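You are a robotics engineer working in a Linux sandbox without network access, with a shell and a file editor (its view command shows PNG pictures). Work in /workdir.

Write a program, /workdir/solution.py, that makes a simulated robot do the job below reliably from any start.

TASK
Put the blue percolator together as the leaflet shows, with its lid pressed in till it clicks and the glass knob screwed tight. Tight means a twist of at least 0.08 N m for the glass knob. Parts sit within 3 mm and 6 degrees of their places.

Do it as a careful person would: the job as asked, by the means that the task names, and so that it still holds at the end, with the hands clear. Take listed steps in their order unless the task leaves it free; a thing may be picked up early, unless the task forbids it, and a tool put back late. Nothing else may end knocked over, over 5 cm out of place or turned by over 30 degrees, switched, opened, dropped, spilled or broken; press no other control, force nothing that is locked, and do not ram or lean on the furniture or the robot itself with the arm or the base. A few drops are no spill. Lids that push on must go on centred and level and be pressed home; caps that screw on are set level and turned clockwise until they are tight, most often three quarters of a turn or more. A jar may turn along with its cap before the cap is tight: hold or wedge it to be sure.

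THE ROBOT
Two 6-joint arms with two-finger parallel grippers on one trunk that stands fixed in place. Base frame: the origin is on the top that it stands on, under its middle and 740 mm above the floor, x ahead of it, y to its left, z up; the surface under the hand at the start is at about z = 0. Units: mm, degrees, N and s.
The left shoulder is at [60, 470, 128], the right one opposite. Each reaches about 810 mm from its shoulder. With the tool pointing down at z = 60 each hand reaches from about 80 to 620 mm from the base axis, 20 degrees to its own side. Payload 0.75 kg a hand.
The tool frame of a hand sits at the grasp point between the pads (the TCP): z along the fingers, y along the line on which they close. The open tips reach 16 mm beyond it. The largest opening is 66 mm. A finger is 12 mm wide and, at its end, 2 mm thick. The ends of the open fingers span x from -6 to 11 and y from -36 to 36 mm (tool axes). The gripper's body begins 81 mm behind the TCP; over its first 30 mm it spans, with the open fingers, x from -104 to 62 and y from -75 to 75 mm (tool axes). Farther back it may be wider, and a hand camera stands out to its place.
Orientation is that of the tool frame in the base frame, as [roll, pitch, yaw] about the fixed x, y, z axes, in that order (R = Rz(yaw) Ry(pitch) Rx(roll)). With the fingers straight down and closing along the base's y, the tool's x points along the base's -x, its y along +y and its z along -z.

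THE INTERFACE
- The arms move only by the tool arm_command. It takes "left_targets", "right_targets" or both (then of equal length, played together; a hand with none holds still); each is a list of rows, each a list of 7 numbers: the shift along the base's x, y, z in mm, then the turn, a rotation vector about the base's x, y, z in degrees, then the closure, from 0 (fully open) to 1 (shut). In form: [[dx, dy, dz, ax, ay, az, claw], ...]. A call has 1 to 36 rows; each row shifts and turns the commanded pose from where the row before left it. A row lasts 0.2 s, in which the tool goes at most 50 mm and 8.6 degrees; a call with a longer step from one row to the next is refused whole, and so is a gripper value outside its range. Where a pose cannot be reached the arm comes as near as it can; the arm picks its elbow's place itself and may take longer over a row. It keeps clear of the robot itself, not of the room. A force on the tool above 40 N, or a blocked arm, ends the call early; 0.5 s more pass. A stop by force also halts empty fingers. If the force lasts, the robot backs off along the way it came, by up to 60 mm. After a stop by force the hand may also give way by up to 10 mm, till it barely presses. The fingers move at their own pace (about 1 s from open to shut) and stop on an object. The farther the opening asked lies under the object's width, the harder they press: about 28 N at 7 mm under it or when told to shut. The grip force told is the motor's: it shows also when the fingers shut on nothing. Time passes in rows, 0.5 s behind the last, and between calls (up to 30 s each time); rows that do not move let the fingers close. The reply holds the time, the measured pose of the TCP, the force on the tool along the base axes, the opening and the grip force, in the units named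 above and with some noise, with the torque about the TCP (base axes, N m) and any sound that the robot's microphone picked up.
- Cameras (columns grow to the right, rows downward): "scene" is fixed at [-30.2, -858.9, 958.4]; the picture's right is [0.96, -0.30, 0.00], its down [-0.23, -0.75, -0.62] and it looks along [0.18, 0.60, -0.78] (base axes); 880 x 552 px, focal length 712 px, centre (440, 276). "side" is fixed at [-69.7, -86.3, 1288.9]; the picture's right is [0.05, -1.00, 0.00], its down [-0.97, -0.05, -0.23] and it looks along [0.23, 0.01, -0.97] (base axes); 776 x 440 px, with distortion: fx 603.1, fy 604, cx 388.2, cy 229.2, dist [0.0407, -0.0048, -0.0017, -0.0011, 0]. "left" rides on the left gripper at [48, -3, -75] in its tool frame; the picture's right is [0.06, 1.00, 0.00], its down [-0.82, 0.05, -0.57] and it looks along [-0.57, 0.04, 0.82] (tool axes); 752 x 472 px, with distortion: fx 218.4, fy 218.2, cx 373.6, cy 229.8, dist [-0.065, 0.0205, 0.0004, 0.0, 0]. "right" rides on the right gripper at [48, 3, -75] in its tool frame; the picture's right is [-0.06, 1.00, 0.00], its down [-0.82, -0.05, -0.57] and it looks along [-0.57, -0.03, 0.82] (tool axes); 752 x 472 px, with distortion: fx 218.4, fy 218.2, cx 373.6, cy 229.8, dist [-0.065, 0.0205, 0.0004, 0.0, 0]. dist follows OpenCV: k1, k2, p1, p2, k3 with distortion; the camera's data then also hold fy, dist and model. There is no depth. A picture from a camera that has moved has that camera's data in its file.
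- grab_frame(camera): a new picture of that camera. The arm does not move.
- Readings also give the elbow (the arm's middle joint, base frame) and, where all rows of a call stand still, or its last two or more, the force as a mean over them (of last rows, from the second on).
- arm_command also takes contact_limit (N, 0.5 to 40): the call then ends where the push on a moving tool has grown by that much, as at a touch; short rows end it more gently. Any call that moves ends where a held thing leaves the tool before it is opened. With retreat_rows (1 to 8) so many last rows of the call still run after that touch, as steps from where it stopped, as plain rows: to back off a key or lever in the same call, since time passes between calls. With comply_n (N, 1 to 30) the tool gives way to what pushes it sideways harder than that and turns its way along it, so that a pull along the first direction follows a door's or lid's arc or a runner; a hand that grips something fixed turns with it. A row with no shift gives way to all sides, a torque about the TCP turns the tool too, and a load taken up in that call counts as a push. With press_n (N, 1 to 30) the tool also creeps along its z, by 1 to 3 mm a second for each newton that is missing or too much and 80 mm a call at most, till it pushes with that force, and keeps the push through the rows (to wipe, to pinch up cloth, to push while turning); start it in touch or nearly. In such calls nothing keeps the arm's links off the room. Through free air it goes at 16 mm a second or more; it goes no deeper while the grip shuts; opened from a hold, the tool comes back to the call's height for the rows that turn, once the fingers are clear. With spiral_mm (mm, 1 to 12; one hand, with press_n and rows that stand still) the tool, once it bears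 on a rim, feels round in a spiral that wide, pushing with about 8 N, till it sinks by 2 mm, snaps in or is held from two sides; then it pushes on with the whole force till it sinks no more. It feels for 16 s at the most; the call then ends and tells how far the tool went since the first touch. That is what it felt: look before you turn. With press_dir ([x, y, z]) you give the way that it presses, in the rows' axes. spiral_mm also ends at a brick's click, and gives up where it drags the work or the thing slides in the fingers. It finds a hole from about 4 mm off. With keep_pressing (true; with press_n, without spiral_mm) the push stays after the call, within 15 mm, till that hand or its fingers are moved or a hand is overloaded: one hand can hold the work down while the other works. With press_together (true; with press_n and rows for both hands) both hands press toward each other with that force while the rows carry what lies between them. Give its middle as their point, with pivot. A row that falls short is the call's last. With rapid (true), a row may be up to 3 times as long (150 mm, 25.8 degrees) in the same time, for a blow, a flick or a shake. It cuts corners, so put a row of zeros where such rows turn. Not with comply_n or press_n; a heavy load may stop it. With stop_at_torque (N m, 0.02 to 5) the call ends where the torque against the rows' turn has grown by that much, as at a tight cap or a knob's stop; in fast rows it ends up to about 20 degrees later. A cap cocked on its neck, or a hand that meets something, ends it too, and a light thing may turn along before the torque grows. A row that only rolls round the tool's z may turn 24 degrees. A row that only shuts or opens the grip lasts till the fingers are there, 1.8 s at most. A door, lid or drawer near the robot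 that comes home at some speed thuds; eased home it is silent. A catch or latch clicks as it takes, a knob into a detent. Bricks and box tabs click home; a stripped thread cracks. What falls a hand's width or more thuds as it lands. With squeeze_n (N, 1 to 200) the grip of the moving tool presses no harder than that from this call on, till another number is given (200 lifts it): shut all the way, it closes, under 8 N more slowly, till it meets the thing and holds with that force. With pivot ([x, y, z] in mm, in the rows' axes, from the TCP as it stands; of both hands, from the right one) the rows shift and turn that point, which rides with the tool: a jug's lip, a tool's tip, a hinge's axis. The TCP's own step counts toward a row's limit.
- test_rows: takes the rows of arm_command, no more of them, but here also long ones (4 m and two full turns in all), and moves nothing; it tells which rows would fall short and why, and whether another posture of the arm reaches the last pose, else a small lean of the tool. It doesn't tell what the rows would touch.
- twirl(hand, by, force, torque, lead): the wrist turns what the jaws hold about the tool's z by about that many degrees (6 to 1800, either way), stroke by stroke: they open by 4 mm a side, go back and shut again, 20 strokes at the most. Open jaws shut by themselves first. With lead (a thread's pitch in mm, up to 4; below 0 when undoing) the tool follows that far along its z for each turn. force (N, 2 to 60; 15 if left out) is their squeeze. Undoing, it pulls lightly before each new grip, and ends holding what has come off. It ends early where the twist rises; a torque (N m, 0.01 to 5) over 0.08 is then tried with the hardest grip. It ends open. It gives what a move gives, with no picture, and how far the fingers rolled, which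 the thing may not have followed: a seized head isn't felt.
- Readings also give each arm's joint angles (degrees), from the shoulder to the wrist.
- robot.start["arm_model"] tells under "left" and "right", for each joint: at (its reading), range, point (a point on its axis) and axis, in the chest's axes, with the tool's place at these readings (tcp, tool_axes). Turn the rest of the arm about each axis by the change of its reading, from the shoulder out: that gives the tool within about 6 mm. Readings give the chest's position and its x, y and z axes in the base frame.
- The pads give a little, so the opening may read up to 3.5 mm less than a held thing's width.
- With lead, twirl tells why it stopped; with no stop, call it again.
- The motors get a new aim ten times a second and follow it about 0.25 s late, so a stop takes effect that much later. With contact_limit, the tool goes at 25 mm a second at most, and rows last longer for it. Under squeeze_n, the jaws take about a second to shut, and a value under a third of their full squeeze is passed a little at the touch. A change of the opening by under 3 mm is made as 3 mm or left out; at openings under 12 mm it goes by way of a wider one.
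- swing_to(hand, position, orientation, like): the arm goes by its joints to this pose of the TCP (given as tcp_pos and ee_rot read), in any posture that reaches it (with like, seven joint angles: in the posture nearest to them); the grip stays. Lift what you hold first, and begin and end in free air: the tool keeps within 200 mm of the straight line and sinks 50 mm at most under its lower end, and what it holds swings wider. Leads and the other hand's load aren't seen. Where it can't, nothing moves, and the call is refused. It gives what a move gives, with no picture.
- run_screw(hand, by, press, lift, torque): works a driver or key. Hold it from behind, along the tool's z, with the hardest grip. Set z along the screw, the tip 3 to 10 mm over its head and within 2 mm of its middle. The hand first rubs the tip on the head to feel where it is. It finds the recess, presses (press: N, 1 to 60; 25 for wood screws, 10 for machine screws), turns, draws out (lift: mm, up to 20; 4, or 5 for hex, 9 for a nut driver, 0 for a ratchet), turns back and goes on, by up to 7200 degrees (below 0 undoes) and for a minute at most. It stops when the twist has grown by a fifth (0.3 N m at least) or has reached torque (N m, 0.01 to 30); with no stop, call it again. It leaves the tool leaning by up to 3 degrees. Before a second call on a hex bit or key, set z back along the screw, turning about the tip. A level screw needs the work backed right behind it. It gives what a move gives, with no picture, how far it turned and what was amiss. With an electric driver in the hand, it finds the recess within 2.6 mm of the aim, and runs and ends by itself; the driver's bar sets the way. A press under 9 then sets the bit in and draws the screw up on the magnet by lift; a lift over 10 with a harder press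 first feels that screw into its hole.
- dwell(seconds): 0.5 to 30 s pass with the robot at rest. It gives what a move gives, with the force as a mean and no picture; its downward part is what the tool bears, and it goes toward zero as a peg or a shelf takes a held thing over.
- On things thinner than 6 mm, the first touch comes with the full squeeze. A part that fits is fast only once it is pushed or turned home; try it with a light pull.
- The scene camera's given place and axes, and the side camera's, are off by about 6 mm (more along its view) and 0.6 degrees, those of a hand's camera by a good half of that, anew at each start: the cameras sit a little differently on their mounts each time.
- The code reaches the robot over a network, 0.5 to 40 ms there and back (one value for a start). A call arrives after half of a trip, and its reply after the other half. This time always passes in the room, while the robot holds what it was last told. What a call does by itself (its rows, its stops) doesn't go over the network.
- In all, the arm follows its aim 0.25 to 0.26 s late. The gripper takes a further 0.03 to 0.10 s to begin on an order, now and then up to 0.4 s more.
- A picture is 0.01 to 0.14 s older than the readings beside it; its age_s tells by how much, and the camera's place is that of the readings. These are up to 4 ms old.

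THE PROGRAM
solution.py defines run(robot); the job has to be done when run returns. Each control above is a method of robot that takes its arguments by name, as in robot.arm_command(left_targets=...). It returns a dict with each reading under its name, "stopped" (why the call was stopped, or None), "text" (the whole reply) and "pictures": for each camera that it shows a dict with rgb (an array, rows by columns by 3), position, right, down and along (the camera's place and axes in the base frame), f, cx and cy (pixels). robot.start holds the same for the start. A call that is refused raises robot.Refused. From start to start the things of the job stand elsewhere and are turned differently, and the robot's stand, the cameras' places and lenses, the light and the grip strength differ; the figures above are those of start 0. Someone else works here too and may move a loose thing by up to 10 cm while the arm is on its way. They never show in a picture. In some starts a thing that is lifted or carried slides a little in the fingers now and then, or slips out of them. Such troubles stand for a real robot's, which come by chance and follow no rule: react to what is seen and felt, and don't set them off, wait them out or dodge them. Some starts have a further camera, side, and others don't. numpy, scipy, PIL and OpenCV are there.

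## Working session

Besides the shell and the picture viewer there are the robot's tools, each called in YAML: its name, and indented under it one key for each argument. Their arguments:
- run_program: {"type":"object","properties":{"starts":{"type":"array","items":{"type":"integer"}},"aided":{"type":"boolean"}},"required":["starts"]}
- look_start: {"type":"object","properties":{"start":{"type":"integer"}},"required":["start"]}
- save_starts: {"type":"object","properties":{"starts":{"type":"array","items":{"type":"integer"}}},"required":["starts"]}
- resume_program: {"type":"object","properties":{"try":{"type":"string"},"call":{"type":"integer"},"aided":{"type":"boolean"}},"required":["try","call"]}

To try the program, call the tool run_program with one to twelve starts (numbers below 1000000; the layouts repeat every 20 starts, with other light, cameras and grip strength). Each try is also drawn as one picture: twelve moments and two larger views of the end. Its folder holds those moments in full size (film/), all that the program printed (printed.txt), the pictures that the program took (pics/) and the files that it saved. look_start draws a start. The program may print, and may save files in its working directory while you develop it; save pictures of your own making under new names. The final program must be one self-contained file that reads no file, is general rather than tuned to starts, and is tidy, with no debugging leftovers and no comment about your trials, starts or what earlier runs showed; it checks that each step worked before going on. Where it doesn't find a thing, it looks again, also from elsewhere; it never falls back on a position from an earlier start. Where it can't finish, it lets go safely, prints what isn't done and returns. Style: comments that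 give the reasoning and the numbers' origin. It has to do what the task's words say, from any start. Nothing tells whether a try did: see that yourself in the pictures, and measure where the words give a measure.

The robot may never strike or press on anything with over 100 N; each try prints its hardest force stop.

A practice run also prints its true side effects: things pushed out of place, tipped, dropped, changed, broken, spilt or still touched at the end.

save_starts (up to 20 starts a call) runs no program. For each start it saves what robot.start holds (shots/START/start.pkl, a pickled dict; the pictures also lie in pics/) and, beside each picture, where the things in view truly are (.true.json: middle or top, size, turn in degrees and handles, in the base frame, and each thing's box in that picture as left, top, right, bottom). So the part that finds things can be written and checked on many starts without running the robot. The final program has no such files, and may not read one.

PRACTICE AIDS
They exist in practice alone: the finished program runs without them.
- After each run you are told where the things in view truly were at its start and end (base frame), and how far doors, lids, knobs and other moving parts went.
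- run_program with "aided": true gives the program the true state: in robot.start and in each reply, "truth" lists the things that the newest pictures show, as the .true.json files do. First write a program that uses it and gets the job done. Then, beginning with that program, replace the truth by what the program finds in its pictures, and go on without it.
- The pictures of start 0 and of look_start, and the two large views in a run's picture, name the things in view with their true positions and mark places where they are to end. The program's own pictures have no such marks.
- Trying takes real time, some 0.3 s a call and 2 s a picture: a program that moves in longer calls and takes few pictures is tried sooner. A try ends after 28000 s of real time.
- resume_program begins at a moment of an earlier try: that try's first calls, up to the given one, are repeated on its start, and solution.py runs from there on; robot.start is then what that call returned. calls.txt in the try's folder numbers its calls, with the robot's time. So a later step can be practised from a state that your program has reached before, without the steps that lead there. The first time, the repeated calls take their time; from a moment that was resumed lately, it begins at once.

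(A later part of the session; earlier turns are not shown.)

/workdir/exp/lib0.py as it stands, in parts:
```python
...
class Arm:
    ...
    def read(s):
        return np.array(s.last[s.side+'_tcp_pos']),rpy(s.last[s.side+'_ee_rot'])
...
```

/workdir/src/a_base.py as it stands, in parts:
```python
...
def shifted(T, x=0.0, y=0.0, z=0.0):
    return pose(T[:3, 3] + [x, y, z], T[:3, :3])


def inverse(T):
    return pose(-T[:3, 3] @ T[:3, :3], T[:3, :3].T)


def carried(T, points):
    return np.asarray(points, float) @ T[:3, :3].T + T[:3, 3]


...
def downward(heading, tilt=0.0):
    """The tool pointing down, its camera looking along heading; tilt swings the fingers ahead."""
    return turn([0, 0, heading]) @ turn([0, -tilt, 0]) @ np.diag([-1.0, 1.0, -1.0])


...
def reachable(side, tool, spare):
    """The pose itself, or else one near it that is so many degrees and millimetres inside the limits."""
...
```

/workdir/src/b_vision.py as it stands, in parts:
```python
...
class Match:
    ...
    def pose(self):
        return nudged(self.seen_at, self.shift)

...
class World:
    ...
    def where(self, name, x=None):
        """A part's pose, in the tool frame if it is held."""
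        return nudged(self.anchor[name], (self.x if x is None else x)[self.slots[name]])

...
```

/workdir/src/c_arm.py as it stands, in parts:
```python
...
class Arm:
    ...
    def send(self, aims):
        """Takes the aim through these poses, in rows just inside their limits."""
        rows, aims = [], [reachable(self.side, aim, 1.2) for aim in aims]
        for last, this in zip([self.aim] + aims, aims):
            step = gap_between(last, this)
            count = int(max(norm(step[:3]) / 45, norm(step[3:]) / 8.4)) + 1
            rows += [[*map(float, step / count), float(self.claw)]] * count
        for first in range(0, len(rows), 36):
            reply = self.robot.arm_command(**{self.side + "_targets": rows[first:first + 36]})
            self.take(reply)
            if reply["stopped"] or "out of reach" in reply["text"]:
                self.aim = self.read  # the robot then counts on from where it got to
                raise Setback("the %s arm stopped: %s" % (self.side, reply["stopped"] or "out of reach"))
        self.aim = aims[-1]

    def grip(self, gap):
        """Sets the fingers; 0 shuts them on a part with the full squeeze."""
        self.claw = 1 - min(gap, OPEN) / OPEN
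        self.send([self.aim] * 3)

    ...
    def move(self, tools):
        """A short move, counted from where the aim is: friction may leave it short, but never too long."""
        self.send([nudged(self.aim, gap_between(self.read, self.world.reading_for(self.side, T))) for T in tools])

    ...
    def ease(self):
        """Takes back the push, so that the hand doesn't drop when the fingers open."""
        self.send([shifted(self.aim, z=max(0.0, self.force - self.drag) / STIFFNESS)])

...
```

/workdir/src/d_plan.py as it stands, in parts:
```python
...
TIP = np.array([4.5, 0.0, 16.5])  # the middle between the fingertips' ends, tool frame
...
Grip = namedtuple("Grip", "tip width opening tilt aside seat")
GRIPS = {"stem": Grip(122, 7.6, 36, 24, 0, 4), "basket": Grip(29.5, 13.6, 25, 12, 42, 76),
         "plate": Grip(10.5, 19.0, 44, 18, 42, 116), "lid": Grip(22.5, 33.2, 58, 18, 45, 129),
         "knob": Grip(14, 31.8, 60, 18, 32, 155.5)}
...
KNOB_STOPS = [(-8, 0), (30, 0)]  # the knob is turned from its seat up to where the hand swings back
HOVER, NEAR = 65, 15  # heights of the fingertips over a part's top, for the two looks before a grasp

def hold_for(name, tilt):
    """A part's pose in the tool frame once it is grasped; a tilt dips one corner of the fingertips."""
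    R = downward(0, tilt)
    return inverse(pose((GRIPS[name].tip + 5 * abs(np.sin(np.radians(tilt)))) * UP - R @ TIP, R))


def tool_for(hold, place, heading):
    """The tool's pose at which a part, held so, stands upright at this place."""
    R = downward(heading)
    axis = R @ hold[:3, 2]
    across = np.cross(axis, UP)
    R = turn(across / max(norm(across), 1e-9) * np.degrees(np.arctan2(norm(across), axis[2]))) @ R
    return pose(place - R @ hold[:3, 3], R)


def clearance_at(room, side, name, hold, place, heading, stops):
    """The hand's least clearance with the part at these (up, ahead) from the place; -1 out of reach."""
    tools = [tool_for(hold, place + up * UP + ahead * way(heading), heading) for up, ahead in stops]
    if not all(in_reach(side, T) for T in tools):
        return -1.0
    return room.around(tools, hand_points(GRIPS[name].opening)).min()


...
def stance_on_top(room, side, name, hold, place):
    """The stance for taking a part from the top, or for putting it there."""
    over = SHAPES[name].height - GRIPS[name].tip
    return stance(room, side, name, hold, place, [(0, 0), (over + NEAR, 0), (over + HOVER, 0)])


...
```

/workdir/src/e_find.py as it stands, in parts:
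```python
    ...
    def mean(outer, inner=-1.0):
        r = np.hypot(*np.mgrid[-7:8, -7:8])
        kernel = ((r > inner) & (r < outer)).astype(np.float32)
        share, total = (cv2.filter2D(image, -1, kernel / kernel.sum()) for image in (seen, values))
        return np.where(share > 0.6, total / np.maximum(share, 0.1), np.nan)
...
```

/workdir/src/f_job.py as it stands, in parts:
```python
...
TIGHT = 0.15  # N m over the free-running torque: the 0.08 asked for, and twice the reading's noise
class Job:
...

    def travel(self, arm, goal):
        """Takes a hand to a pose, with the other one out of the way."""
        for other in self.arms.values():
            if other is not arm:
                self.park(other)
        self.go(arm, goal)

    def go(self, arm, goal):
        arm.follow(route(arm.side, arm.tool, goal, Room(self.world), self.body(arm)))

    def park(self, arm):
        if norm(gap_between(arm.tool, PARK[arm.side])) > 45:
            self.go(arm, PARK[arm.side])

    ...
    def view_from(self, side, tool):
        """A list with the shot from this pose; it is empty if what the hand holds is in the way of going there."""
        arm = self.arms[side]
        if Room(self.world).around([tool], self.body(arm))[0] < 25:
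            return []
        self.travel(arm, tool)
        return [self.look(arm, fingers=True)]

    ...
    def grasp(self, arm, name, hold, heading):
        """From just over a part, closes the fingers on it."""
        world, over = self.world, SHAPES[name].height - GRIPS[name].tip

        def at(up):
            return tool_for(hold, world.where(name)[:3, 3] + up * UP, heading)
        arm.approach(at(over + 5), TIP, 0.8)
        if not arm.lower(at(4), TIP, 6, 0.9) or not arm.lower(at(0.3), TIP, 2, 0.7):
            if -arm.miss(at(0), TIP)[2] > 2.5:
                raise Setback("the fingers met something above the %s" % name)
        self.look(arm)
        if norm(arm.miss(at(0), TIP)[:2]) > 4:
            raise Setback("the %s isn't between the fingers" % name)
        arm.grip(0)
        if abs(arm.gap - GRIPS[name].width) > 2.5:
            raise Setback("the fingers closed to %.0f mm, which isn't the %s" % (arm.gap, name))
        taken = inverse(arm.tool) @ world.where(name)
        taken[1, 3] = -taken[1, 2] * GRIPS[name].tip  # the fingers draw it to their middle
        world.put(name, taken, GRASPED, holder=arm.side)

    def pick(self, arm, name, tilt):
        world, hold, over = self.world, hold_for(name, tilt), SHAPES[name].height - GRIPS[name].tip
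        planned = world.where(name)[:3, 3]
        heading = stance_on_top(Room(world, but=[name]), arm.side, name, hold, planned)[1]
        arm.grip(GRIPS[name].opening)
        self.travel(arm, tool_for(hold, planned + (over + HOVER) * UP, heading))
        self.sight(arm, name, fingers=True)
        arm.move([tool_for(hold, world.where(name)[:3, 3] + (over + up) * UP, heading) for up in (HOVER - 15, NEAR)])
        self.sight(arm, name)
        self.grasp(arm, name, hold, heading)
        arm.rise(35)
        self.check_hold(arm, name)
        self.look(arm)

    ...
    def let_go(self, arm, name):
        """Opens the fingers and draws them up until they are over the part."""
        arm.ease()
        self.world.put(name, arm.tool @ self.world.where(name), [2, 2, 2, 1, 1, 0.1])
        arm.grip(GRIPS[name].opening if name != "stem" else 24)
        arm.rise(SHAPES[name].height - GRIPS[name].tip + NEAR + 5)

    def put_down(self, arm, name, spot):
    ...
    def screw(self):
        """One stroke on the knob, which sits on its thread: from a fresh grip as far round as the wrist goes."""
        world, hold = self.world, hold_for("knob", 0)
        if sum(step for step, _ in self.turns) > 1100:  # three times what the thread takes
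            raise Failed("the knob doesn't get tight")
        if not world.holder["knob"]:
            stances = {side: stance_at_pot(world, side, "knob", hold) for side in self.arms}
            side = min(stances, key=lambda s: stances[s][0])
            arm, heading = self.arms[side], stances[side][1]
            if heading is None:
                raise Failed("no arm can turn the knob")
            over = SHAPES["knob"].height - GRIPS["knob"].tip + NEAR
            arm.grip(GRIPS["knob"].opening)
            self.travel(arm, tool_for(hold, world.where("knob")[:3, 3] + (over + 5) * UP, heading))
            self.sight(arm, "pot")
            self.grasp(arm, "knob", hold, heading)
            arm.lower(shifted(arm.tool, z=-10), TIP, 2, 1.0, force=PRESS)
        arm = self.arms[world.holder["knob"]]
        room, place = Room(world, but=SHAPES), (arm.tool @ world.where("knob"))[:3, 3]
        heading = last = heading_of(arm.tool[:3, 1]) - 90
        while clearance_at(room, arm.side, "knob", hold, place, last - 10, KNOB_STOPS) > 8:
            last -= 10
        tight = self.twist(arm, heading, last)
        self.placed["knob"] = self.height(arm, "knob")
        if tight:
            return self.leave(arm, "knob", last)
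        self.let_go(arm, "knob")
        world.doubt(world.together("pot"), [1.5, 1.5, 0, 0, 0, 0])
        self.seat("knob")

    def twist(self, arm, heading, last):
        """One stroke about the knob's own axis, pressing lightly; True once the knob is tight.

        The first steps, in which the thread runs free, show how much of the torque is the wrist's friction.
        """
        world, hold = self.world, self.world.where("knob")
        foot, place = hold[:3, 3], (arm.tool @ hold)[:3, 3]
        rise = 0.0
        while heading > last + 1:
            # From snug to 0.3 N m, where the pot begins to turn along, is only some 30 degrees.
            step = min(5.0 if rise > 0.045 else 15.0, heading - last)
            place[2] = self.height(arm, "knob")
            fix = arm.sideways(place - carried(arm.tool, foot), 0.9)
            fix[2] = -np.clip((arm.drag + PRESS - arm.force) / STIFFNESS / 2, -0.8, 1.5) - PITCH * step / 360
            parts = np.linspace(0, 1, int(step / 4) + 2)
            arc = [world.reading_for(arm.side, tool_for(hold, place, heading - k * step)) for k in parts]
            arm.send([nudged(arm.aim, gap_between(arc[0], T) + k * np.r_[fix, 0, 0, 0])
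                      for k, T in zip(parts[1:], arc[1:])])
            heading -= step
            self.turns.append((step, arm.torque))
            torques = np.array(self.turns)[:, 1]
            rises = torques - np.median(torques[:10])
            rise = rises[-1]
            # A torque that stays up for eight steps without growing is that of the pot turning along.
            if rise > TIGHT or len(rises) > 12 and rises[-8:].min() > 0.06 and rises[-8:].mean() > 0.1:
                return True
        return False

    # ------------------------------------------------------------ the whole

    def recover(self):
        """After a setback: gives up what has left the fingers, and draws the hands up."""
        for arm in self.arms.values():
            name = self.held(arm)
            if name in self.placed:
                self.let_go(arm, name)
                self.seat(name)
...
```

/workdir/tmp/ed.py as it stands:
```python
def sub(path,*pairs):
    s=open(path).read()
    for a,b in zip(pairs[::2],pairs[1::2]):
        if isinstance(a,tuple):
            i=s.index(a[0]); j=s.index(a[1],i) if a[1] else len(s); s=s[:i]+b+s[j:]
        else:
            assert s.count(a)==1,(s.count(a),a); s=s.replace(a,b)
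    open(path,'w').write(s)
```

```bash
cd /workdir && cat > tmp/e.py <<'EOF'
exec(open('tmp/ed.py').read())
sub('src/c_arm.py','reachable(self.side, aim, 1.2)','reachable(self.side, aim, 2.5)')
sub('src/d_plan.py',
('GRIPS = {"stem"','MOUTH ='),'''GRIPS = {"stem": Grip(108, 7.6, 36, 24, 0, 4), "basket": Grip(27, 13.6, 25, 12, 42, 76),
         "plate": Grip(10.5, 19.0, 44, 18, 42, 116), "lid": Grip(22.5, 33.2, 58, 18, 45, 129),
         "knob": Grip(7.5, 31.8, 60, 18, 32, 155.5)}
TURNING_TIP = 14  # the knob sinks 5.5 mm into its socket, so it is turned with a higher grip than it is carried
''',
('def hold_for','def tool_for'),'''def hold_for(name, tilt, tip=None):
    """A part's pose in the tool frame once it is grasped; a tilt dips one corner of the fingertips."""
    R = downward(0, tilt)
    return inverse(pose(((tip or GRIPS[name].tip) + 5 * abs(np.sin(np.radians(tilt)))) * UP - R @ TIP, R))


def overlap(name, hold):
    """How far a held part stands up between the fingers."""
    return SHAPES[name].height - carried(inverse(hold), TIP)[2]


''',
'''    over = SHAPES[name].height - GRIPS[name].tip
    return stance''','''    over = overlap(name, hold)
    return stance''')
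sub('src/f_job.py',
('    def travel(','    def go('),'''    def make_way(self, arm):
        for other in self.arms.values():
            if other is not arm:
                self.park(other)

    def travel(self, arm, goal):
        """Takes a hand to a pose near things. A long move may end 25 mm low, so it is aimed that much higher."""
        self.make_way(arm)
        self.go(arm, shifted(goal, z=25))
        arm.move([goal])

''',
'''        self.travel(arm, tool)
        return [self.look''','''        self.make_way(arm)
        self.go(arm, tool)
        return [self.look''',
'world, over = self.world, SHAPES[name].height - GRIPS[name].tip\n\n        def at','world, over = self.world, overlap(name, hold)\n\n        def at',
'-taken[1, 2] * GRIPS[name].tip  #','-taken[1, 2] * (SHAPES[name].height - over)  #',
'''        world, hold, over = self.world, hold_for(name, tilt), SHAPES[name].height - GRIPS[name].tip
        planned = world.where(name)[:3, 3]
''','''        world, hold = self.world, hold_for(name, tilt)
        planned, over = world.where(name)[:3, 3], overlap(name, hold)
''',
'''        arm.ease()
        self.world.put(name, arm.tool @ self.world.where(name), [2, 2, 2, 1, 1, 0.1])
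        arm.grip(GRIPS[name].opening if name != "stem" else 24)
        arm.rise(SHAPES[name].height - GRIPS[name].tip + NEAR + 5)
''','''        hold = self.world.where(name)
        arm.ease()
        self.world.put(name, arm.tool @ hold, [2, 2, 2, 1, 1, 0.1])
        arm.grip(GRIPS[name].opening if name != "stem" else 24)
        arm.rise(overlap(name, hold) + NEAR + 5)
''',
'world, hold = self.world, hold_for("knob", 0)','world, hold = self.world, hold_for("knob", 0, TURNING_TIP)',
'''            over = SHAPES["knob"].height - GRIPS["knob"].tip + NEAR
''','''            over = overlap("knob", hold) + NEAR
''',
'''        while clearance_at(room, arm.side, "knob", hold, place, last - 10, KNOB_STOPS) > 8:
            last -= 10
''','''        # The carrying grip leaves room for a quarter turn, which starts the thread.
        most = 360 if self.turns else 90
        while heading - last < most and clearance_at(room, arm.side, "knob", hold, place, last - 10, KNOB_STOPS) > 8:
            last -= 10
''',
('            self.turns.append((step, arm.torque))','    # ------------------------------------------------------------ the whole'),
'''            self.turns.append((step, arm.torque))
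            torques = np.array(self.turns)[:, 1]
            free = np.median(torques[:10])
            rise = arm.torque - free
            if rise > TIGHT:  # a single reading may be noise: it has to last
                arm.send([arm.aim] * 3)
                if rise + arm.torque - free > 2 * TIGHT:
                    return True
            # A torque that stays up for eight steps without growing is that of the pot turning along.
            if len(torques) > 12 and torques[-8:].min() > free + 0.06 and torques[-8:].mean() > free + 0.1:
                return True
        return False

''')
EOF
python3 tmp/e.py && ./build.sh exp/none.py && cat exp/none.py && cat dev/t1.py && python3 dev/t1.py 2 4 5 8 9 10 11 14 15 16 18 19 2>&1 | tail -70
```

```text
1683 solution.py

exec(open('/workdir/dev/off.py').read())
def truth(k):
    T={}
    for f in glob.glob('/workdir/shots/%d/pics/*.true.json'%k):
        for t in json.load(open(f))['things']: T.setdefault(NAMES[t['name']],t)
    return T
for k in map(int,sys.argv[1:]):
    T=truth(k); W=World(); t0=time.time()
    for n in SHAPES: W.put(n,pose([*T[n]['centre'][:2],0]),STANDING)
    W.leaflet=pose([*T['leaflet']['centre'][:2],0],turn([0,0,T['leaflet']['yaw']])); W.handles=[T['pot']['yaw'],T['pot']['yaw']+180]
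    o=[]
    for n in GRIPS:
        t=n+':'
        for leg in range(4):
            try: side,tilt,spot=plan(W,n)
            except Failed: t+=' FAIL'; break
            h=hold_for(n,tilt); p=W.where(n)[:3,3]; c,hd=stance_on_top(Room(W,[n]),side,n,h,p)
            t+=' %s%+.0f h%.0f c%.0f'%(side[0],tilt,hd-heading_of(p-SHOULDER[side]),c)
            if spot is None: t+='>c%.0f'%stance_at_pot(W,side,n,h)[0]; break
            t+='>(%d,%d)'%tuple(spot[:2]); W.put(n,pose(spot),STANDING)
        W.put(n,shifted(W.where('pot'),z=GRIPS[n].seat),STANDING,on='pot'); o.append(t)
    print(k,'%.0fs'%(time.time()-t0),' | '.join(o))
2 15s stem: l+0 h0 c0>c0 | basket: l+0 h0 c0>c0 | plate: l+0 h0 c0>c0 | lid: r-18 h0 c0>c11 | knob: r+18 h0 c0>(80,150) l+0 h-30 c2>c0
4 14s stem: r+0 h0 c0>c0 | basket: l+0 h0 c0>(200,60) r+0 h0 c0>c0 | plate: l+0 h0 c0>(230,60) r+0 h0 c0>c0 | lid: r+0 h0 c0>c0 | knob: r+0 h0 c0>c0
5 13s stem: r+0 h0 c0>c0 | basket: l+0 h0 c0>(260,30) r+0 h0 c0>c0 | plate: l+0 h0 c0>(290,30) r+0 h0 c0>c0 | lid: r+0 h0 c0>c0 | knob: r+0 h0 c0>c0
8 17s stem: l+0 h0 c0>(170,0) r+0 h0 c0>c0 | basket: l+0 h0 c0>(200,60) r+0 h0 c0>c0 | plate: l+0 h0 c0>(230,60) r+0 h0 c0>c0 | lid: r+0 h0 c0>c0 | knob: r+0 h0 c0>c0
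9 9s stem: l+0 h0 c0>(170,0) r+0 h0 c0>c0 | basket: r-12 h-120 c11>c1 | plate: l+0 h0 c0>(170,60) r+0 h0 c0>c0 | lid: r+0 h0 c0>c0 | knob: r+0 h0 c0>c0
10 0s stem: r+0 h-30 c2>c0 | basket: l-12 h0 c0>c11 | plate: l-9 h0 c0>c11 | lid: r+0 h0 c0>c0 | knob: r+0 h0 c0>c0
11 11s stem: r+24 h0 c0>c0 | basket: l+0 h0 c0>(140,60) r+0 h0 c0>c0 | plate: l+0 h0 c0>(350,0) r+0 h0 c0>c0 | lid: r+0 h0 c0>c0 | knob: r+0 h0 c0>c0
14 7s stem: r+0 h-75 c6>c0 | basket: r+12 h0 c0>c0 | plate: l+0 h0 c0>(230,60) r+0 h0 c0>c0 | lid: r+0 h0 c0>c0 | knob: r+0 h0 c0>c0
15 14s stem: r+0 h0 c0>c0 | basket: l+0 h0 c0>(170,-30) r+0 h0 c0>c0 | plate: r+9 h0 c0>c0 | lid: r+0 h0 c0>c0 | knob: r+0 h-15 c32>c0
16 11s stem: l+0 h0 c0>(110,-30) r+0 h0 c0>c0 | basket: r+0 h0 c0>c0 | plate: l+0 h0 c0>(230,60) r+0 h0 c0>c0 | lid: r+0 h-15 c1>c0 | knob: r+0 h0 c0>c0
18 6s stem: r+0 h15 c1>c0 | basket: l+0 h0 c0>(140,60) r+0 h0 c0>c0 | plate: r+0 h0 c0>c0 | lid: r+0 h0 c0>c0 | knob: r+0 h15 c1>c0
19 4s stem: l+0 h0 c0>(110,-30) r+0 h0 c0>c0 | basket: r+12 h15 c1>c0 | plate: l-9 h0 c0>c11 | lid: r+0 h0 c0>c0 | knob: r+0 h0 c11>c0
```

run_program:
  starts: [2,44,45,48,49,50,51,54,55,56,58,59]
  aided: true

```text
start 2: the program ran to its end; ended at 390 s after 355 calls; force stops 0; side effects: none; picture: runs/020_start2/film.png
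truly, at the start (base frame, mm): percolator pot middle [243.0, 73.0, 68.0], turned -130.0 degrees; pump stem middle [323.0, 421.0, 68.0], turned -153.0 degrees; percolator basket middle [135.0, 313.0, 23.0], turned -32.0 degrees; spreader plate middle [335.0, 255.0, 9.0], turned -148.0 degrees; percolator lid middle [218.0, -280.0, 14.0], turned -125.0 degrees; glass knob middle [321.0, -417.0, 15.0], turned 124.0 degrees; leaflet middle [490.0, -453.0, 133.0], turned -93.0 degrees
truly, at the end (base frame, mm): percolator pot middle [243.0, 73.0, 68.0], turned -130.0 degrees; pump stem middle [244.0, 74.0, 72.0], turned 156.0 degrees; percolator basket middle [244.0, 74.0, 98.0], turned -32.0 degrees; spreader plate middle [243.0, 71.0, 137.0], turned 176.0 degrees; percolator lid middle [218.0, -280.0, 14.0], turned -125.0 degrees; glass knob middle [321.0, -417.0, 15.0], turned 124.0 degrees; leaflet middle [490.0, -453.0, 133.0], turned -93.0 degrees
238 Setback: the plate stuck 4 mm above its seat.
240 Setback: the left arm stopped: stopped in row 1 (left hand): the held thing left the tool; the commanded pose is now the measured one.
354 Stopped: can't find the plate.
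355 Not done: the plate isn't in place; the lid isn't in place; the knob isn't in place.
calls 355 t 389.8 real 781

start 44: the program ran to its end; ended at 535 s after 530 calls; force stops 0; side effects: none; picture: runs/020_start44/film.png
truly, at the start (base frame, mm): percolator pot middle [205.0, -159.0, 68.0], turned 16.0 degrees; pump stem middle [375.0, -122.0, 68.0], turned 6.0 degrees; percolator basket middle [285.0, 358.0, 23.0], turned -92.0 degrees; spreader plate middle [491.0, 231.0, 9.0], turned -21.0 degrees; percolator lid middle [332.0, -397.0, 14.0], turned 104.0 degrees; glass knob middle [200.0, -427.0, 15.0], turned 48.0 degrees; leaflet middle [596.0, -386.0, 133.0], turned -101.0 degrees
truly, at the end (base frame, mm): percolator pot middle [201.0, -160.0, 68.0], turned -1.0 degrees; pump stem middle [199.0, -160.0, 72.0], turned 0.0 degrees; percolator basket middle [199.0, -160.0, 98.0], turned -165.0 degrees; spreader plate middle [199.0, -160.0, 125.0], turned -89.0 degrees; percolator lid middle [199.0, -160.0, 143.0], turned 133.0 degrees; glass knob middle [199.0, -160.0, 165.0], turned -127.0 degrees; leaflet middle [596.0, -386.0, 133.0], turned -101.0 degrees
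530 The percolator is put together.
calls 530 t 535.4 real 1139

start 45: the program ran to its end; ended at 520 s after 522 calls; force stops 0; side effects: none; picture: runs/020_start45/film.png
truly, at the start (base frame, mm): percolator pot middle [217.0, -224.0, 68.0], turned -23.0 degrees; pump stem middle [210.0, -53.0, 68.0], turned 167.0 degrees; percolator basket middle [117.0, 188.0, 23.0], turned -128.0 degrees; spreader plate middle [470.0, 175.0, 9.0], turned -34.0 degrees; percolator lid middle [357.0, -665.0, 14.0], turned -24.0 degrees; glass knob middle [324.0, -439.0, 15.0], turned -7.0 degrees; leaflet middle [613.0, -342.0, 133.0], turned -101.0 degrees
truly, at the end (base frame, mm): percolator pot middle [215.0, -227.0, 68.0], turned -36.0 degrees; pump stem middle [214.0, -226.0, 72.0], turned 145.0 degrees; percolator basket middle [214.0, -226.0, 98.0], turned -147.0 degrees; spreader plate middle [214.0, -226.0, 125.0], turned -80.0 degrees; percolator lid middle [214.0, -226.0, 143.0], turned 56.0 degrees; glass knob middle [214.0, -226.0, 165.0], turned 179.0 degrees; leaflet middle [613.0, -342.0, 133.0], turned -101.0 degrees
115 Setback: the basket isn't where it was.
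522 Not done: the knob doesn't look right in its seat.
calls 522 t 519.9 real 1099

start 48: the program ran to its end; ended at 590 s after 592 calls; force stops 0; side effects: none; picture: runs/020_start48/film.png
truly, at the start (base frame, mm): percolator pot middle [223.0, -169.0, 68.0], turned -24.0 degrees; pump stem middle [337.0, 134.0, 68.0], turned 83.0 degrees; percolator basket middle [242.0, 144.0, 23.0], turned -80.0 degrees; spreader plate middle [372.0, 302.0, 9.0], turned 55.0 degrees; percolator lid middle [361.0, -354.0, 14.0], turned 100.0 degrees; glass knob middle [234.0, -498.0, 15.0], turned 166.0 degrees; leaflet middle [608.0, -424.0, 133.0], turned -86.0 degrees
truly, at the end (base frame, mm): percolator pot middle [225.0, -173.0, 68.0], turned -29.0 degrees; pump stem middle [223.0, -173.0, 72.0], turned 39.0 degrees; percolator basket middle [223.0, -173.0, 98.0], turned -108.0 degrees; spreader plate middle [223.0, -173.0, 125.0], turned -5.0 degrees; percolator lid middle [223.0, -173.0, 143.0], turned 131.0 degrees; glass knob middle [223.0, -173.0, 165.0], turned 21.0 degrees; leaflet middle [608.0, -424.0, 133.0], turned -86.0 degrees
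436 Setback: the right arm stopped: stopped in row 10 (right hand): the held thing left the tool; the commanded pose is now the measured one.
592 The percolator is put together.
calls 592 t 590.1 real 1197

start 49: the program ran to its end; ended at 513 s after 538 calls; force stops 0; side effects: none; picture: runs/020_start49/film.png
truly, at the start (base frame, mm): percolator pot middle [317.0, -129.0, 68.0], turned -90.0 degrees; pump stem middle [212.0, 162.0, 68.0], turned -179.0 degrees; percolator basket middle [39.0, 110.0, 23.0], turned 40.0 degrees; spreader plate middle [336.0, 328.0, 9.0], turned -34.0 degrees; percolator lid middle [126.0, -183.0, 14.0], turned 138.0 degrees; glass knob middle [333.0, -544.0, 15.0], turned -39.0 degrees; leaflet middle [562.0, -371.0, 133.0], turned -86.0 degrees
truly, at the end (base frame, mm): percolator pot middle [318.0, -132.0, 68.0], turned -109.0 degrees; pump stem middle [319.0, -130.0, 72.0], turned 125.0 degrees; percolator basket middle [319.0, -130.0, 98.0], turned -64.0 degrees; spreader plate middle [319.0, -130.0, 125.0], turned -125.0 degrees; percolator lid middle [318.0, -130.0, 143.0], turned 95.0 degrees; glass knob middle [318.0, -130.0, 165.0], turned 161.0 degrees; leaflet middle [562.0, -371.0, 133.0], turned -86.0 degrees
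538 The percolator is put together.
calls 538 t 512.9 real 1116

start 50: the program ran to its end; ended at 459 s after 460 calls; force stops 0; side effects: none; picture: runs/020_start50/film.png
truly, at the start (base frame, mm): percolator pot middle [257.0, -58.0, 68.0], turned 174.0 degrees; pump stem middle [61.0, -92.0, 68.0], turned 41.0 degrees; percolator basket middle [170.0, 154.0, 23.0], turned -31.0 degrees; spreader plate middle [281.0, 164.0, 9.0], turned -145.0 degrees; percolator lid middle [39.0, -307.0, 14.0], turned 55.0 degrees; glass knob middle [200.0, -516.0, 15.0], turned 136.0 degrees; leaflet middle [413.0, -463.0, 133.0], turned -99.0 degrees
truly, at the end (base frame, mm): percolator pot middle [257.0, -58.0, 68.0], turned 174.0 degrees; pump stem middle [259.0, -59.0, 72.0], turned 44.0 degrees; percolator basket middle [260.0, -58.0, 98.0], turned -165.0 degrees; spreader plate middle [259.0, -58.0, 125.0], turned 65.0 degrees; percolator lid middle [407.0, 171.0, 14.0], turned -90.0 degrees; glass knob middle [200.0, -516.0, 15.0], turned 136.0 degrees; leaflet middle [413.0, -463.0, 133.0], turned -99.0 degrees
121 Setback: the basket isn't where it was.
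147 Setback: the left arm stopped: stopped in row 1 (left hand): the held thing left the tool; the commanded pose is now the measured one.
311 Setback: the right arm stopped: stopped in row 21 (right hand): the held thing left the tool; the commanded pose is now the measured one.
321 Setback: the lid isn't where it was.
350 Setback: the fingers closed to 0 mm, which isn't the lid.
372 Setback: the fingers closed to 0 mm, which isn't the lid.
393 Setback: the fingers closed to 0 mm, which isn't the lid.
418 Setback: the fingers closed to 0 mm, which isn't the lid.
441 Setback: the fingers closed to 0 mm, which isn't the lid.
449 Setback: the lid isn't where it was.
459 Setback: the lid isn't where it was.
459 Stopped: too many setbacks with the lid.
460 Not done: the lid isn't in place; the knob isn't in place.
calls 460 t 459.0 real 900

start 51: the program ran to its end; ended at 529 s after 532 calls; force stops 0; side effects: none; picture: runs/020_start51/film.png
truly, at the start (base frame, mm): percolator pot middle [174.0, -129.0, 68.0], turned 20.0 degrees; pump stem middle [188.0, 73.0, 68.0], turned -150.0 degrees; percolator basket middle [74.0, 205.0, 23.0], turned -119.0 degrees; spreader plate middle [215.0, 330.0, 9.0], turned 139.0 degrees; percolator lid middle [226.0, -317.0, 14.0], turned -3.0 degrees; glass knob middle [106.0, -318.0, 15.0], turned 36.0 degrees; leaflet middle [458.0, -364.0, 133.0], turned -85.0 degrees
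truly, at the end (base frame, mm): percolator pot middle [170.0, -132.0, 68.0], turned -11.0 degrees; pump stem middle [169.0, -131.0, 72.0], turned 173.0 degrees; percolator basket middle [169.0, -131.0, 98.0], turned -150.0 degrees; spreader plate middle [168.0, -131.0, 125.0], turned 108.0 degrees; percolator lid middle [168.0, -131.0, 143.0], turned -5.0 degrees; glass knob middle [168.0, -131.0, 165.0], turned 152.0 degrees; leaflet middle [458.0, -364.0, 133.0], turned -85.0 degrees
532 The percolator is put together.
calls 532 t 528.5 real 1117

start 54: the program ran to its end; ended at 698 s after 626 calls; force stops 0; side effects: none; picture: runs/020_start54/film.png
truly, at the start (base frame, mm): percolator pot middle [152.0, -171.0, 68.0], turned 29.0 degrees; pump stem middle [373.0, -63.0, 68.0], turned 31.0 degrees; percolator basket middle [324.0, 51.0, 23.0], turned -136.0 degrees; spreader plate middle [374.0, 192.0, 9.0], turned 9.0 degrees; percolator lid middle [262.0, -418.0, 14.0], turned 58.0 degrees; glass knob middle [210.0, -569.0, 15.0], turned 176.0 degrees; leaflet middle [563.0, -414.0, 133.0], turned -84.0 degrees
truly, at the end (base frame, mm): percolator pot middle [149.0, -172.0, 68.0], turned -7.0 degrees; pump stem middle [148.0, -172.0, 72.0], turned 18.0 degrees; percolator basket middle [149.0, -172.0, 98.0], turned 171.0 degrees; spreader plate middle [149.0, -172.0, 125.0], turned -46.0 degrees; percolator lid middle [148.0, -172.0, 143.0], turned 80.0 degrees; glass knob middle [148.0, -172.0, 165.0], turned 36.0 degrees; leaflet middle [563.0, -414.0, 133.0], turned -84.0 degrees
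40 Setback: the stem isn't where it was.
134 Setback: the basket isn't where it was.
145 Setback: the basket isn't where it was.
158 Setback: the basket isn't where it was.
169 Setback: the basket isn't where it was.
180 Setback: the basket isn't where it was.
195 Setback: the basket isn't where it was.
626 Not done: the knob doesn't look right in its seat.
calls 626 t 698.3 real 1358

start 55: the program ran to its end; ended at 526 s after 496 calls; force stops 0; side effects: none; picture: runs/020_start55/film.png
truly, at the start (base frame, mm): percolator pot middle [227.0, -233.0, 68.0], turned -175.0 degrees; pump stem middle [301.0, -35.0, 68.0], turned 130.0 degrees; percolator basket middle [319.0, 390.0, 23.0], turned -130.0 degrees; spreader plate middle [266.0, 64.0, 9.0], turned -168.0 degrees; percolator lid middle [311.0, -442.0, 14.0], turned 171.0 degrees; glass knob middle [177.0, -407.0, 15.0], turned -121.0 degrees; leaflet middle [532.0, -471.0, 133.0], turned -92.0 degrees
truly, at the end (base frame, mm): percolator pot middle [227.0, -234.0, 68.0], turned -175.0 degrees; pump stem middle [228.0, -233.0, 72.0], turned 125.0 degrees; percolator basket middle [228.0, -233.0, 98.0], turned 150.0 degrees; spreader plate middle [228.0, -233.0, 125.0], turned 177.0 degrees; percolator lid middle [228.0, -234.0, 143.0], turned -141.0 degrees; glass knob middle [177.0, -407.0, 15.0], turned -121.0 degrees; leaflet middle [532.0, -471.0, 133.0], turned -92.0 degrees
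364 Setback: the right arm stopped: out of reach.
381 Setback: the right arm stopped: out of reach.
396 Setback: the right arm stopped: out of reach.
410 Setback: the right arm stopped: out of reach.
425 Setback: the right arm stopped: out of reach.
451 Setback: the right arm stopped: out of reach.
465 Setback: the right arm stopped: out of reach.
479 Setback: the right arm stopped: out of reach.
495 Setback: the right arm stopped: out of reach.
495 Stopped: too many setbacks with the knob.
496 Not done: the knob isn't in place.
calls 496 t 526.1 real 1054

start 56: the program ran to its end; ended at 0 s after 2 calls; force stops 0; side effects: none; picture: runs/020_start56/film.png
truly, at the start (base frame, mm): percolator pot middle [293.0, -146.0, 68.0], turned -171.0 degrees; pump stem middle [265.0, 138.0, 68.0], turned -26.0 degrees; percolator basket middle [198.0, 20.0, 23.0], turned 175.0 degrees; spreader plate middle [340.0, 236.0, 9.0], turned 79.0 degrees; percolator lid middle [308.0, -310.0, 14.0], turned -93.0 degrees; glass knob middle [216.0, -429.0, 15.0], turned -46.0 degrees; leaflet middle [574.0, -455.0, 133.0], turned -102.0 degrees
truly, at the end (base frame, mm): percolator pot middle [293.0, -146.0, 68.0], turned -171.0 degrees; pump stem middle [265.0, 138.0, 68.0], turned -26.0 degrees; percolator basket middle [198.0, 20.0, 23.0], turned 175.0 degrees; spreader plate middle [340.0, 236.0, 9.0], turned 79.0 degrees; percolator lid middle [308.0, -310.0, 14.0], turned -93.0 degrees; glass knob middle [216.0, -429.0, 15.0], turned -46.0 degrees; leaflet middle [574.0, -455.0, 133.0], turned -102.0 degrees
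0 Stopped: -0.0015151515151514694 is not a number from 0 to 1.
lf.side, T), self.lead) for T in tools])
    ~~~~~~~~~^^^^^^^^^^^^^^^^^^^^^^^^^^^^^^^^^^^^^^^^^^^^^^^^^^^^^^^^^^^^^^^^^^^^^^^^^^
  File "solution.py", line 629, in send
    reply = self.robot.arm_command(**{self.side + "_targets": rows[first:first + 36]})
  File "solution.py", line 1603, in g
    r=f(**kw); s.n+=1; s.note(r); s.t=r.get('t',s.t)
           ~~~~~~~~~~~~^^
Refused: -0.0015151515151514694 is not a number from 0 to 1

calls 0 t 0 real 0

start 58: the program ran to its end; ended at 458 s after 485 calls; force stops 0; side effects: none; picture: runs/020_start58/film.png
truly, at the start (base frame, mm): percolator pot middle [262.0, -173.0, 68.0], turned -160.0 degrees; pump stem middle [46.0, -147.0, 68.0], turned 34.0 degrees; percolator basket middle [319.0, 152.0, 23.0], turned -104.0 degrees; spreader plate middle [288.0, 11.0, 9.0], turned -167.0 degrees; percolator lid middle [221.0, -568.0, 14.0], turned -99.0 degrees; glass knob middle [149.0, -349.0, 15.0], turned 87.0 degrees; leaflet middle [540.0, -425.0, 133.0], turned -80.0 degrees
truly, at the end (base frame, mm): percolator pot middle [266.0, -176.0, 68.0], turned -163.0 degrees; pump stem middle [267.0, -175.0, 72.0], turned -23.0 degrees; percolator basket middle [268.0, -174.0, 98.0], turned -160.0 degrees; spreader plate middle [267.0, -174.0, 125.0], turned -180.0 degrees; percolator lid middle [267.0, -175.0, 143.0], turned -13.0 degrees; glass knob middle [267.0, -175.0, 165.0], turned -116.0 degrees; leaflet middle [540.0, -425.0, 133.0], turned -80.0 degrees
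485 The percolator is put together.
calls 485 t 457.7 real 1003

start 59: the program ran to its end; ended at 505 s after 508 calls; force stops 0; side effects: none; picture: runs/020_start59/film.png
truly, at the start (base frame, mm): percolator pot middle [250.0, -69.0, 68.0], turned 128.0 degrees; pump stem middle [76.0, 284.0, 68.0], turned 67.0 degrees; percolator basket middle [138.0, 118.0, 23.0], turned -91.0 degrees; spreader plate middle [244.0, 175.0, 9.0], turned -101.0 degrees; percolator lid middle [368.0, -348.0, 14.0], turned -40.0 degrees; glass knob middle [78.0, -337.0, 15.0], turned 132.0 degrees; leaflet middle [583.0, -351.0, 133.0], turned -82.0 degrees
truly, at the end (base frame, mm): percolator pot middle [259.0, -79.0, 68.0], turned 66.0 degrees; pump stem middle [258.0, -80.0, 72.0], turned -14.0 degrees; percolator basket middle [258.0, -80.0, 98.0], turned 176.0 degrees; spreader plate middle [258.0, -80.0, 125.0], turned 54.0 degrees; percolator lid middle [258.0, -80.0, 143.0], turned -62.0 degrees; glass knob middle [258.0, -80.0, 165.0], turned -158.0 degrees; leaflet middle [583.0, -351.0, 133.0], turned -82.0 degrees
508 The percolator is put together.
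calls 508 t 504.8 real 1108
```

```bash
cd /workdir; awk '$1>=160 && $1<=262' runs/020_start2/log.txt | cut -c1-230
```

```text
 162   lower True 11 calls [0.3 0.  0. ] F 2.4 drag 2.9
 173   lower True 11 calls [ 0.2 -0.5  0.9] F 3.0 drag 3.5
 177   lower False 4 calls [-0.3  0.8 -6.4] F 9.7 drag 3.9
 177 leave left basket -65.42541844016027
 183   look basket 0.79/146/s0 stem 0.61/60/s2 pot 0.96/121/s2 
 183   seat [ 0.1 -0.1 76.3] lean 0.3 {basket [244.0, 74.0] t0 y-32 z76.0} {pot [243.0, 73.0] t0 y-130 z0.0}
 183 add plate
 183 pick left plate 0
 188   look plate 0.74/138/s1 pot 0.66/35/s10 
 191   look plate 0.73/127/s1 ~pot 0.67/19/s6 
 194   approach 3 calls [ 0.3 -0.3 -0.4] drag 4.9
 196   lower True 2 calls [ 0.1 -0.3 -0.4] F 3.9 drag 4.7
 198   lower True 2 calls [ 0.3  0.2 -0.4] F 3.2 drag 4.5
 200   look plate 0.62/123/s2 
 205   look plate 0.61/96/s1 pot 0.70/25/s8 | hand [ 4.3  0.1 27.2] lean [-0.4  0.5] gap 18.3 {plate [336.0, 254.0] t0 y-147 z35.0}
 205 fit left plate -65.46100298719013
 209   look plate 0.52/96/s2 basket 0.82/118/s1 stem 0.62/69/s2 pot 0.93/72/s1 | hand [ 4.6  0.1 27.2] lean [0.7 0.7] gap 18.3 {plate [263.0, 36.0] t1 y-175 z156.0}
 212   approach 2 calls [-0.3 -0.8 -0.3] drag 3.0
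 214   look plate 0.61/101/s15 ~basket 0.63/14/s0 pot 0.92/109/s1 | hand [ 5.5  0.1 28.4] lean [0.7 0.4] gap 18.0 {plate [245.0, 74.0] t1 y-173 z144.0}
 216   approach 2 calls [ 0.1 -0.2 -1.1] drag 3.0
 229   lower True 13 calls [ 0.4 -0.4 -0.4] F 2.2 drag 2.2
 234   lower True 5 calls [ 0.1 -0.5  0.5] F 2.8 drag 2.7
 236   lower False 2 calls [  0.1   0.4 -10.5] F 10.0 drag 2.7
 238 PRINT Setback: the plate stuck 4 mm above its seat.
 238 recover
 239 fit left plate -65.45318919692798
 240    !! stopped in row 1 (left hand): the held thing left the tool; the commanded pose is now the measured one stopped in row 1 (left hand): the held thing left the tool; the commanded pose is now the measured one
 240 PRINT Setback: the left arm stopped: stopped in row 1 (left hand): the held thing left the tool; the commanded pose is now the measured one.
 240 recover
 241 seek plate [243.3  66.5 210.7]
 244   look basket 0.59/186/s0 ~stem 0.30/89/s4 pot 0.92/203/s0 
 247   look ~pot 0.77/13/s0 
 250   look ~basket 0.30/135/s1 ~stem 0.25/61/s22 pot 0.53/116/s3 
 253   look basket 0.50/174/s2 ~stem 0.25/62/s4 pot 0.84/217/s2 
 256   look ~basket 0.38/107/s1 ~stem 0.30/31/s1 pot 0.73/126/s1 
 259   look  
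 262   look  
```

```bash
cd /workdir && awk '$1>=120 && $1<=165' runs/020_start50/log.txt | cut -c1-230; echo ...; awk '$1>=290 && $1<=352' runs/020_start50/log.txt | cut -c1-230; echo; awk '$1>=420 && $1<=470' runs/020_start48/log.txt | cut -c1-230
```

```text
 121   look ~basket 0.09/141/s7 plate 0.62/69/s1 pot 0.62/49/s1 
 121 PRINT Setback: the basket isn't where it was.
 121 recover
 123 seek basket [168.5 155.    0. ]
 123 pick left basket -12
 128   look basket 0.77/149/s1 pot 0.78/33/s1 
 131   look basket 0.74/137/s0 ~pot 0.52/30/s6 
 134   approach 3 calls [-0.4  0.2 -0.5] drag 4.5
 138   lower True 4 calls [ 0.5 -0.1 -0.1] F 4.0 drag 4.1
 141   lower False 3 calls [ 0.3  0.3 -1.1] F 13.5 drag 4.1
 143   look basket 0.68/132/s5 ~pot 0.74/18/s1 
 147    !! stopped in row 1 (left hand): the held thing left the tool; the commanded pose is now the measured one stopped in row 1 (left hand): the held thing left the tool; the commanded pose is now the measured one
 147 PRINT Setback: the left arm stopped: stopped in row 1 (left hand): the held thing left the tool; the commanded pose is now the measured one.
 147 recover
 150 seek basket [186.7 197.1  77.2]
 153   look plate 0.54/139/s1 
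 153 found pot [0.8 0.4] lid [-2.   0.7] knob [-4.   0.1] stem [-0.8  0.3] plate [-1.5  0.5] basket [-0.8  0.2] handle [174.0] leaflet [ 412. -592.] {pot [257.0, -58.0] t0 y174 z0.0}
 153 pick left basket -12
 158   look basket 0.80/150/s0 ~plate 0.91/12/s0 pot 0.79/38/s0 
 161   look basket 0.75/138/s0 pot 0.68/38/s2 
 164   approach 3 calls [-0.6 -0.4 -0.4] drag 3.7
...
 292   look lid 0.72/166/s2 
 295   look lid 0.70/153/s1 
 298   approach 3 calls [-0.3 -0.7 -0.2] drag 4.4
 300   lower True 2 calls [ 0.4  0.  -0.1] F 3.8 drag 4.2
 303   lower True 3 calls [0.2 0.1 1. ] F 3.9 drag 3.9
 305   look lid 0.68/149/s0 
 310   look lid 0.70/126/s0 | hand [ 4.2  0.2 37.3] lean [ 0.6 -0.2] gap 32.5 {lid [38.0, -307.0] t0 y55 z36.0}
 310 fit right lid 64.32470537549769
 311    !! stopped in row 21 (right hand): the held thing left the tool; the commanded pose is now the measured one stopped in row 21 (right hand): the held thing left the tool; the commanded pose is now the measured one
 311 PRINT Setback: the right arm stopped: stopped in row 21 (right hand): the held thing left the tool; the commanded pose is now the measured one.
 311 recover
 312 seek lid [281.3 -12.7 219.2]
 315   look pot 0.82/34/s3 
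 315 found pot [1.2 0.1] knob [-3.9  0.3] stem [-0.7  2.9] plate [-0.6  0.4] basket [-2.1  0.1] lid [ 4.6 16.9] handle [174.0] leaflet [ 412. -592.] {pot [257.0, -58.0] t0 y174 z0.0}
 315 pick left lid -9.0
 321   look ~lid 0.24/159/s14 ~pot 0.61/24/s5 
 321 PRINT Setback: the lid isn't where it was.
 321 recover
 323 seek lid [411.6 187.8   0. ]
 326   look plate 0.90/30/s4 pot 0.77/104/s2 
 326 found pot [1.2 0.1] knob [-3.9  0.2] stem [-0.7  2.8] plate [-0.3  0.3] basket [-2.1  0. ] lid [ 1.3 -0.3] handle [174.0] leaflet [ 412. -592.] {pot [257.0, -58.0] t0 y174 z0.0}
 326 pick left lid -9.0
 331   look lid 0.49/166/s2 pot 0.68/32/s8 
 334   look lid 0.52/152/s11 
 342   approach 8 calls [0.6 0.3 0.7] drag 4.7
 345   lower True 3 calls [-0.6  1.2 -0.6] F 3.4 drag 4.7
 347   lower True 2 calls [ 0.4  0.1 -0.4] F 3.8 drag 4.5
 349   look lid 0.53/148/s6 
 350 PRINT Setback: the fingers closed to 0 mm, which isn't the lid.
 350 recover

 421   look lid 0.68/152/s0 
 424   approach 3 calls [-0.2 -0.4 -0.6] drag 4.8
 426   lower True 2 calls [-0.6 -0.3  0.3] F 4.2 drag 4.6
 428   lower True 2 calls [-0.3 -0.2 -0.1] F 3.6 drag 4.4
 430   look lid 0.71/149/s1 
 435   look lid 0.74/126/s0 ~pot 0.44/22/s1 | hand [ 3.9  0.1 38. ] lean [0.9 0.2] gap 32.4 {lid [362.0, -354.0] t1 y100 z35.0}
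 435 fit right lid 61.73486691896618
 436    !! stopped in row 10 (right hand): the held thing left the tool; the commanded pose is now the measured one heard: thud | stopped in row 10 (right hand): the held thing left the tool; the commanded pose is now the measured
 436 PRINT Setback: the right arm stopped: stopped in row 10 (right hand): the held thing left the tool; the commanded pose is now the measured one.
 436 recover
 437 seek lid [ 347.6 -281.8  236.9]
 440   look plate 0.72/128/s1 knob 0.78/53/s0 pot 0.83/182/s1 
 440 found pot [-1.5 -0.7] knob [ 1.7 -0.3] stem [ 0.2 -1.6] plate [ 0.5 -1.6] basket [ 0.4 -1.3] lid [ 0.2 -1.1] handle [339.0] leaflet [ 611.9 -435. ] {pot [223.0, -169.0] t0 y-24 z0.0}
 440 pick right lid 0
 445   look lid 0.69/166/s2 pot 0.70/33/s0 
 448   look lid 0.68/153/s0 ~pot 0.45/28/s4 
 451   approach 3 calls [ 0.1  0.2 -0.5] drag 3.5
 453   lower True 2 calls [ 0.8  0.2 -0.3] F 5.1 drag 4.0
 455   lower True 2 calls [ 0.5  0.1 -0.2] F 4.4 drag 3.8
 457   look lid 0.72/149/s0 ~pot 0.43/26/s4 
 462   look lid 0.74/127/s0 ~pot 0.50/30/s6 | hand [ 2.8  0.1 38.5] lean [ 1.1 -0. ] gap 32.4 {lid [350.0, -308.0] t0 y104 z34.0}
 462 fit right lid 61.73732085524536
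 466   look lid 0.71/127/s5 plate 0.95/34/s1 pot 0.96/46/s0 | hand [ 3.1  0.1 39.6] lean [1.2 0. ] gap 32.4 {lid [243.0, -129.0] t1 y136 z157.0}
 469   approach 2 calls [-0.5 -0.3  0.2] drag 3.0
```

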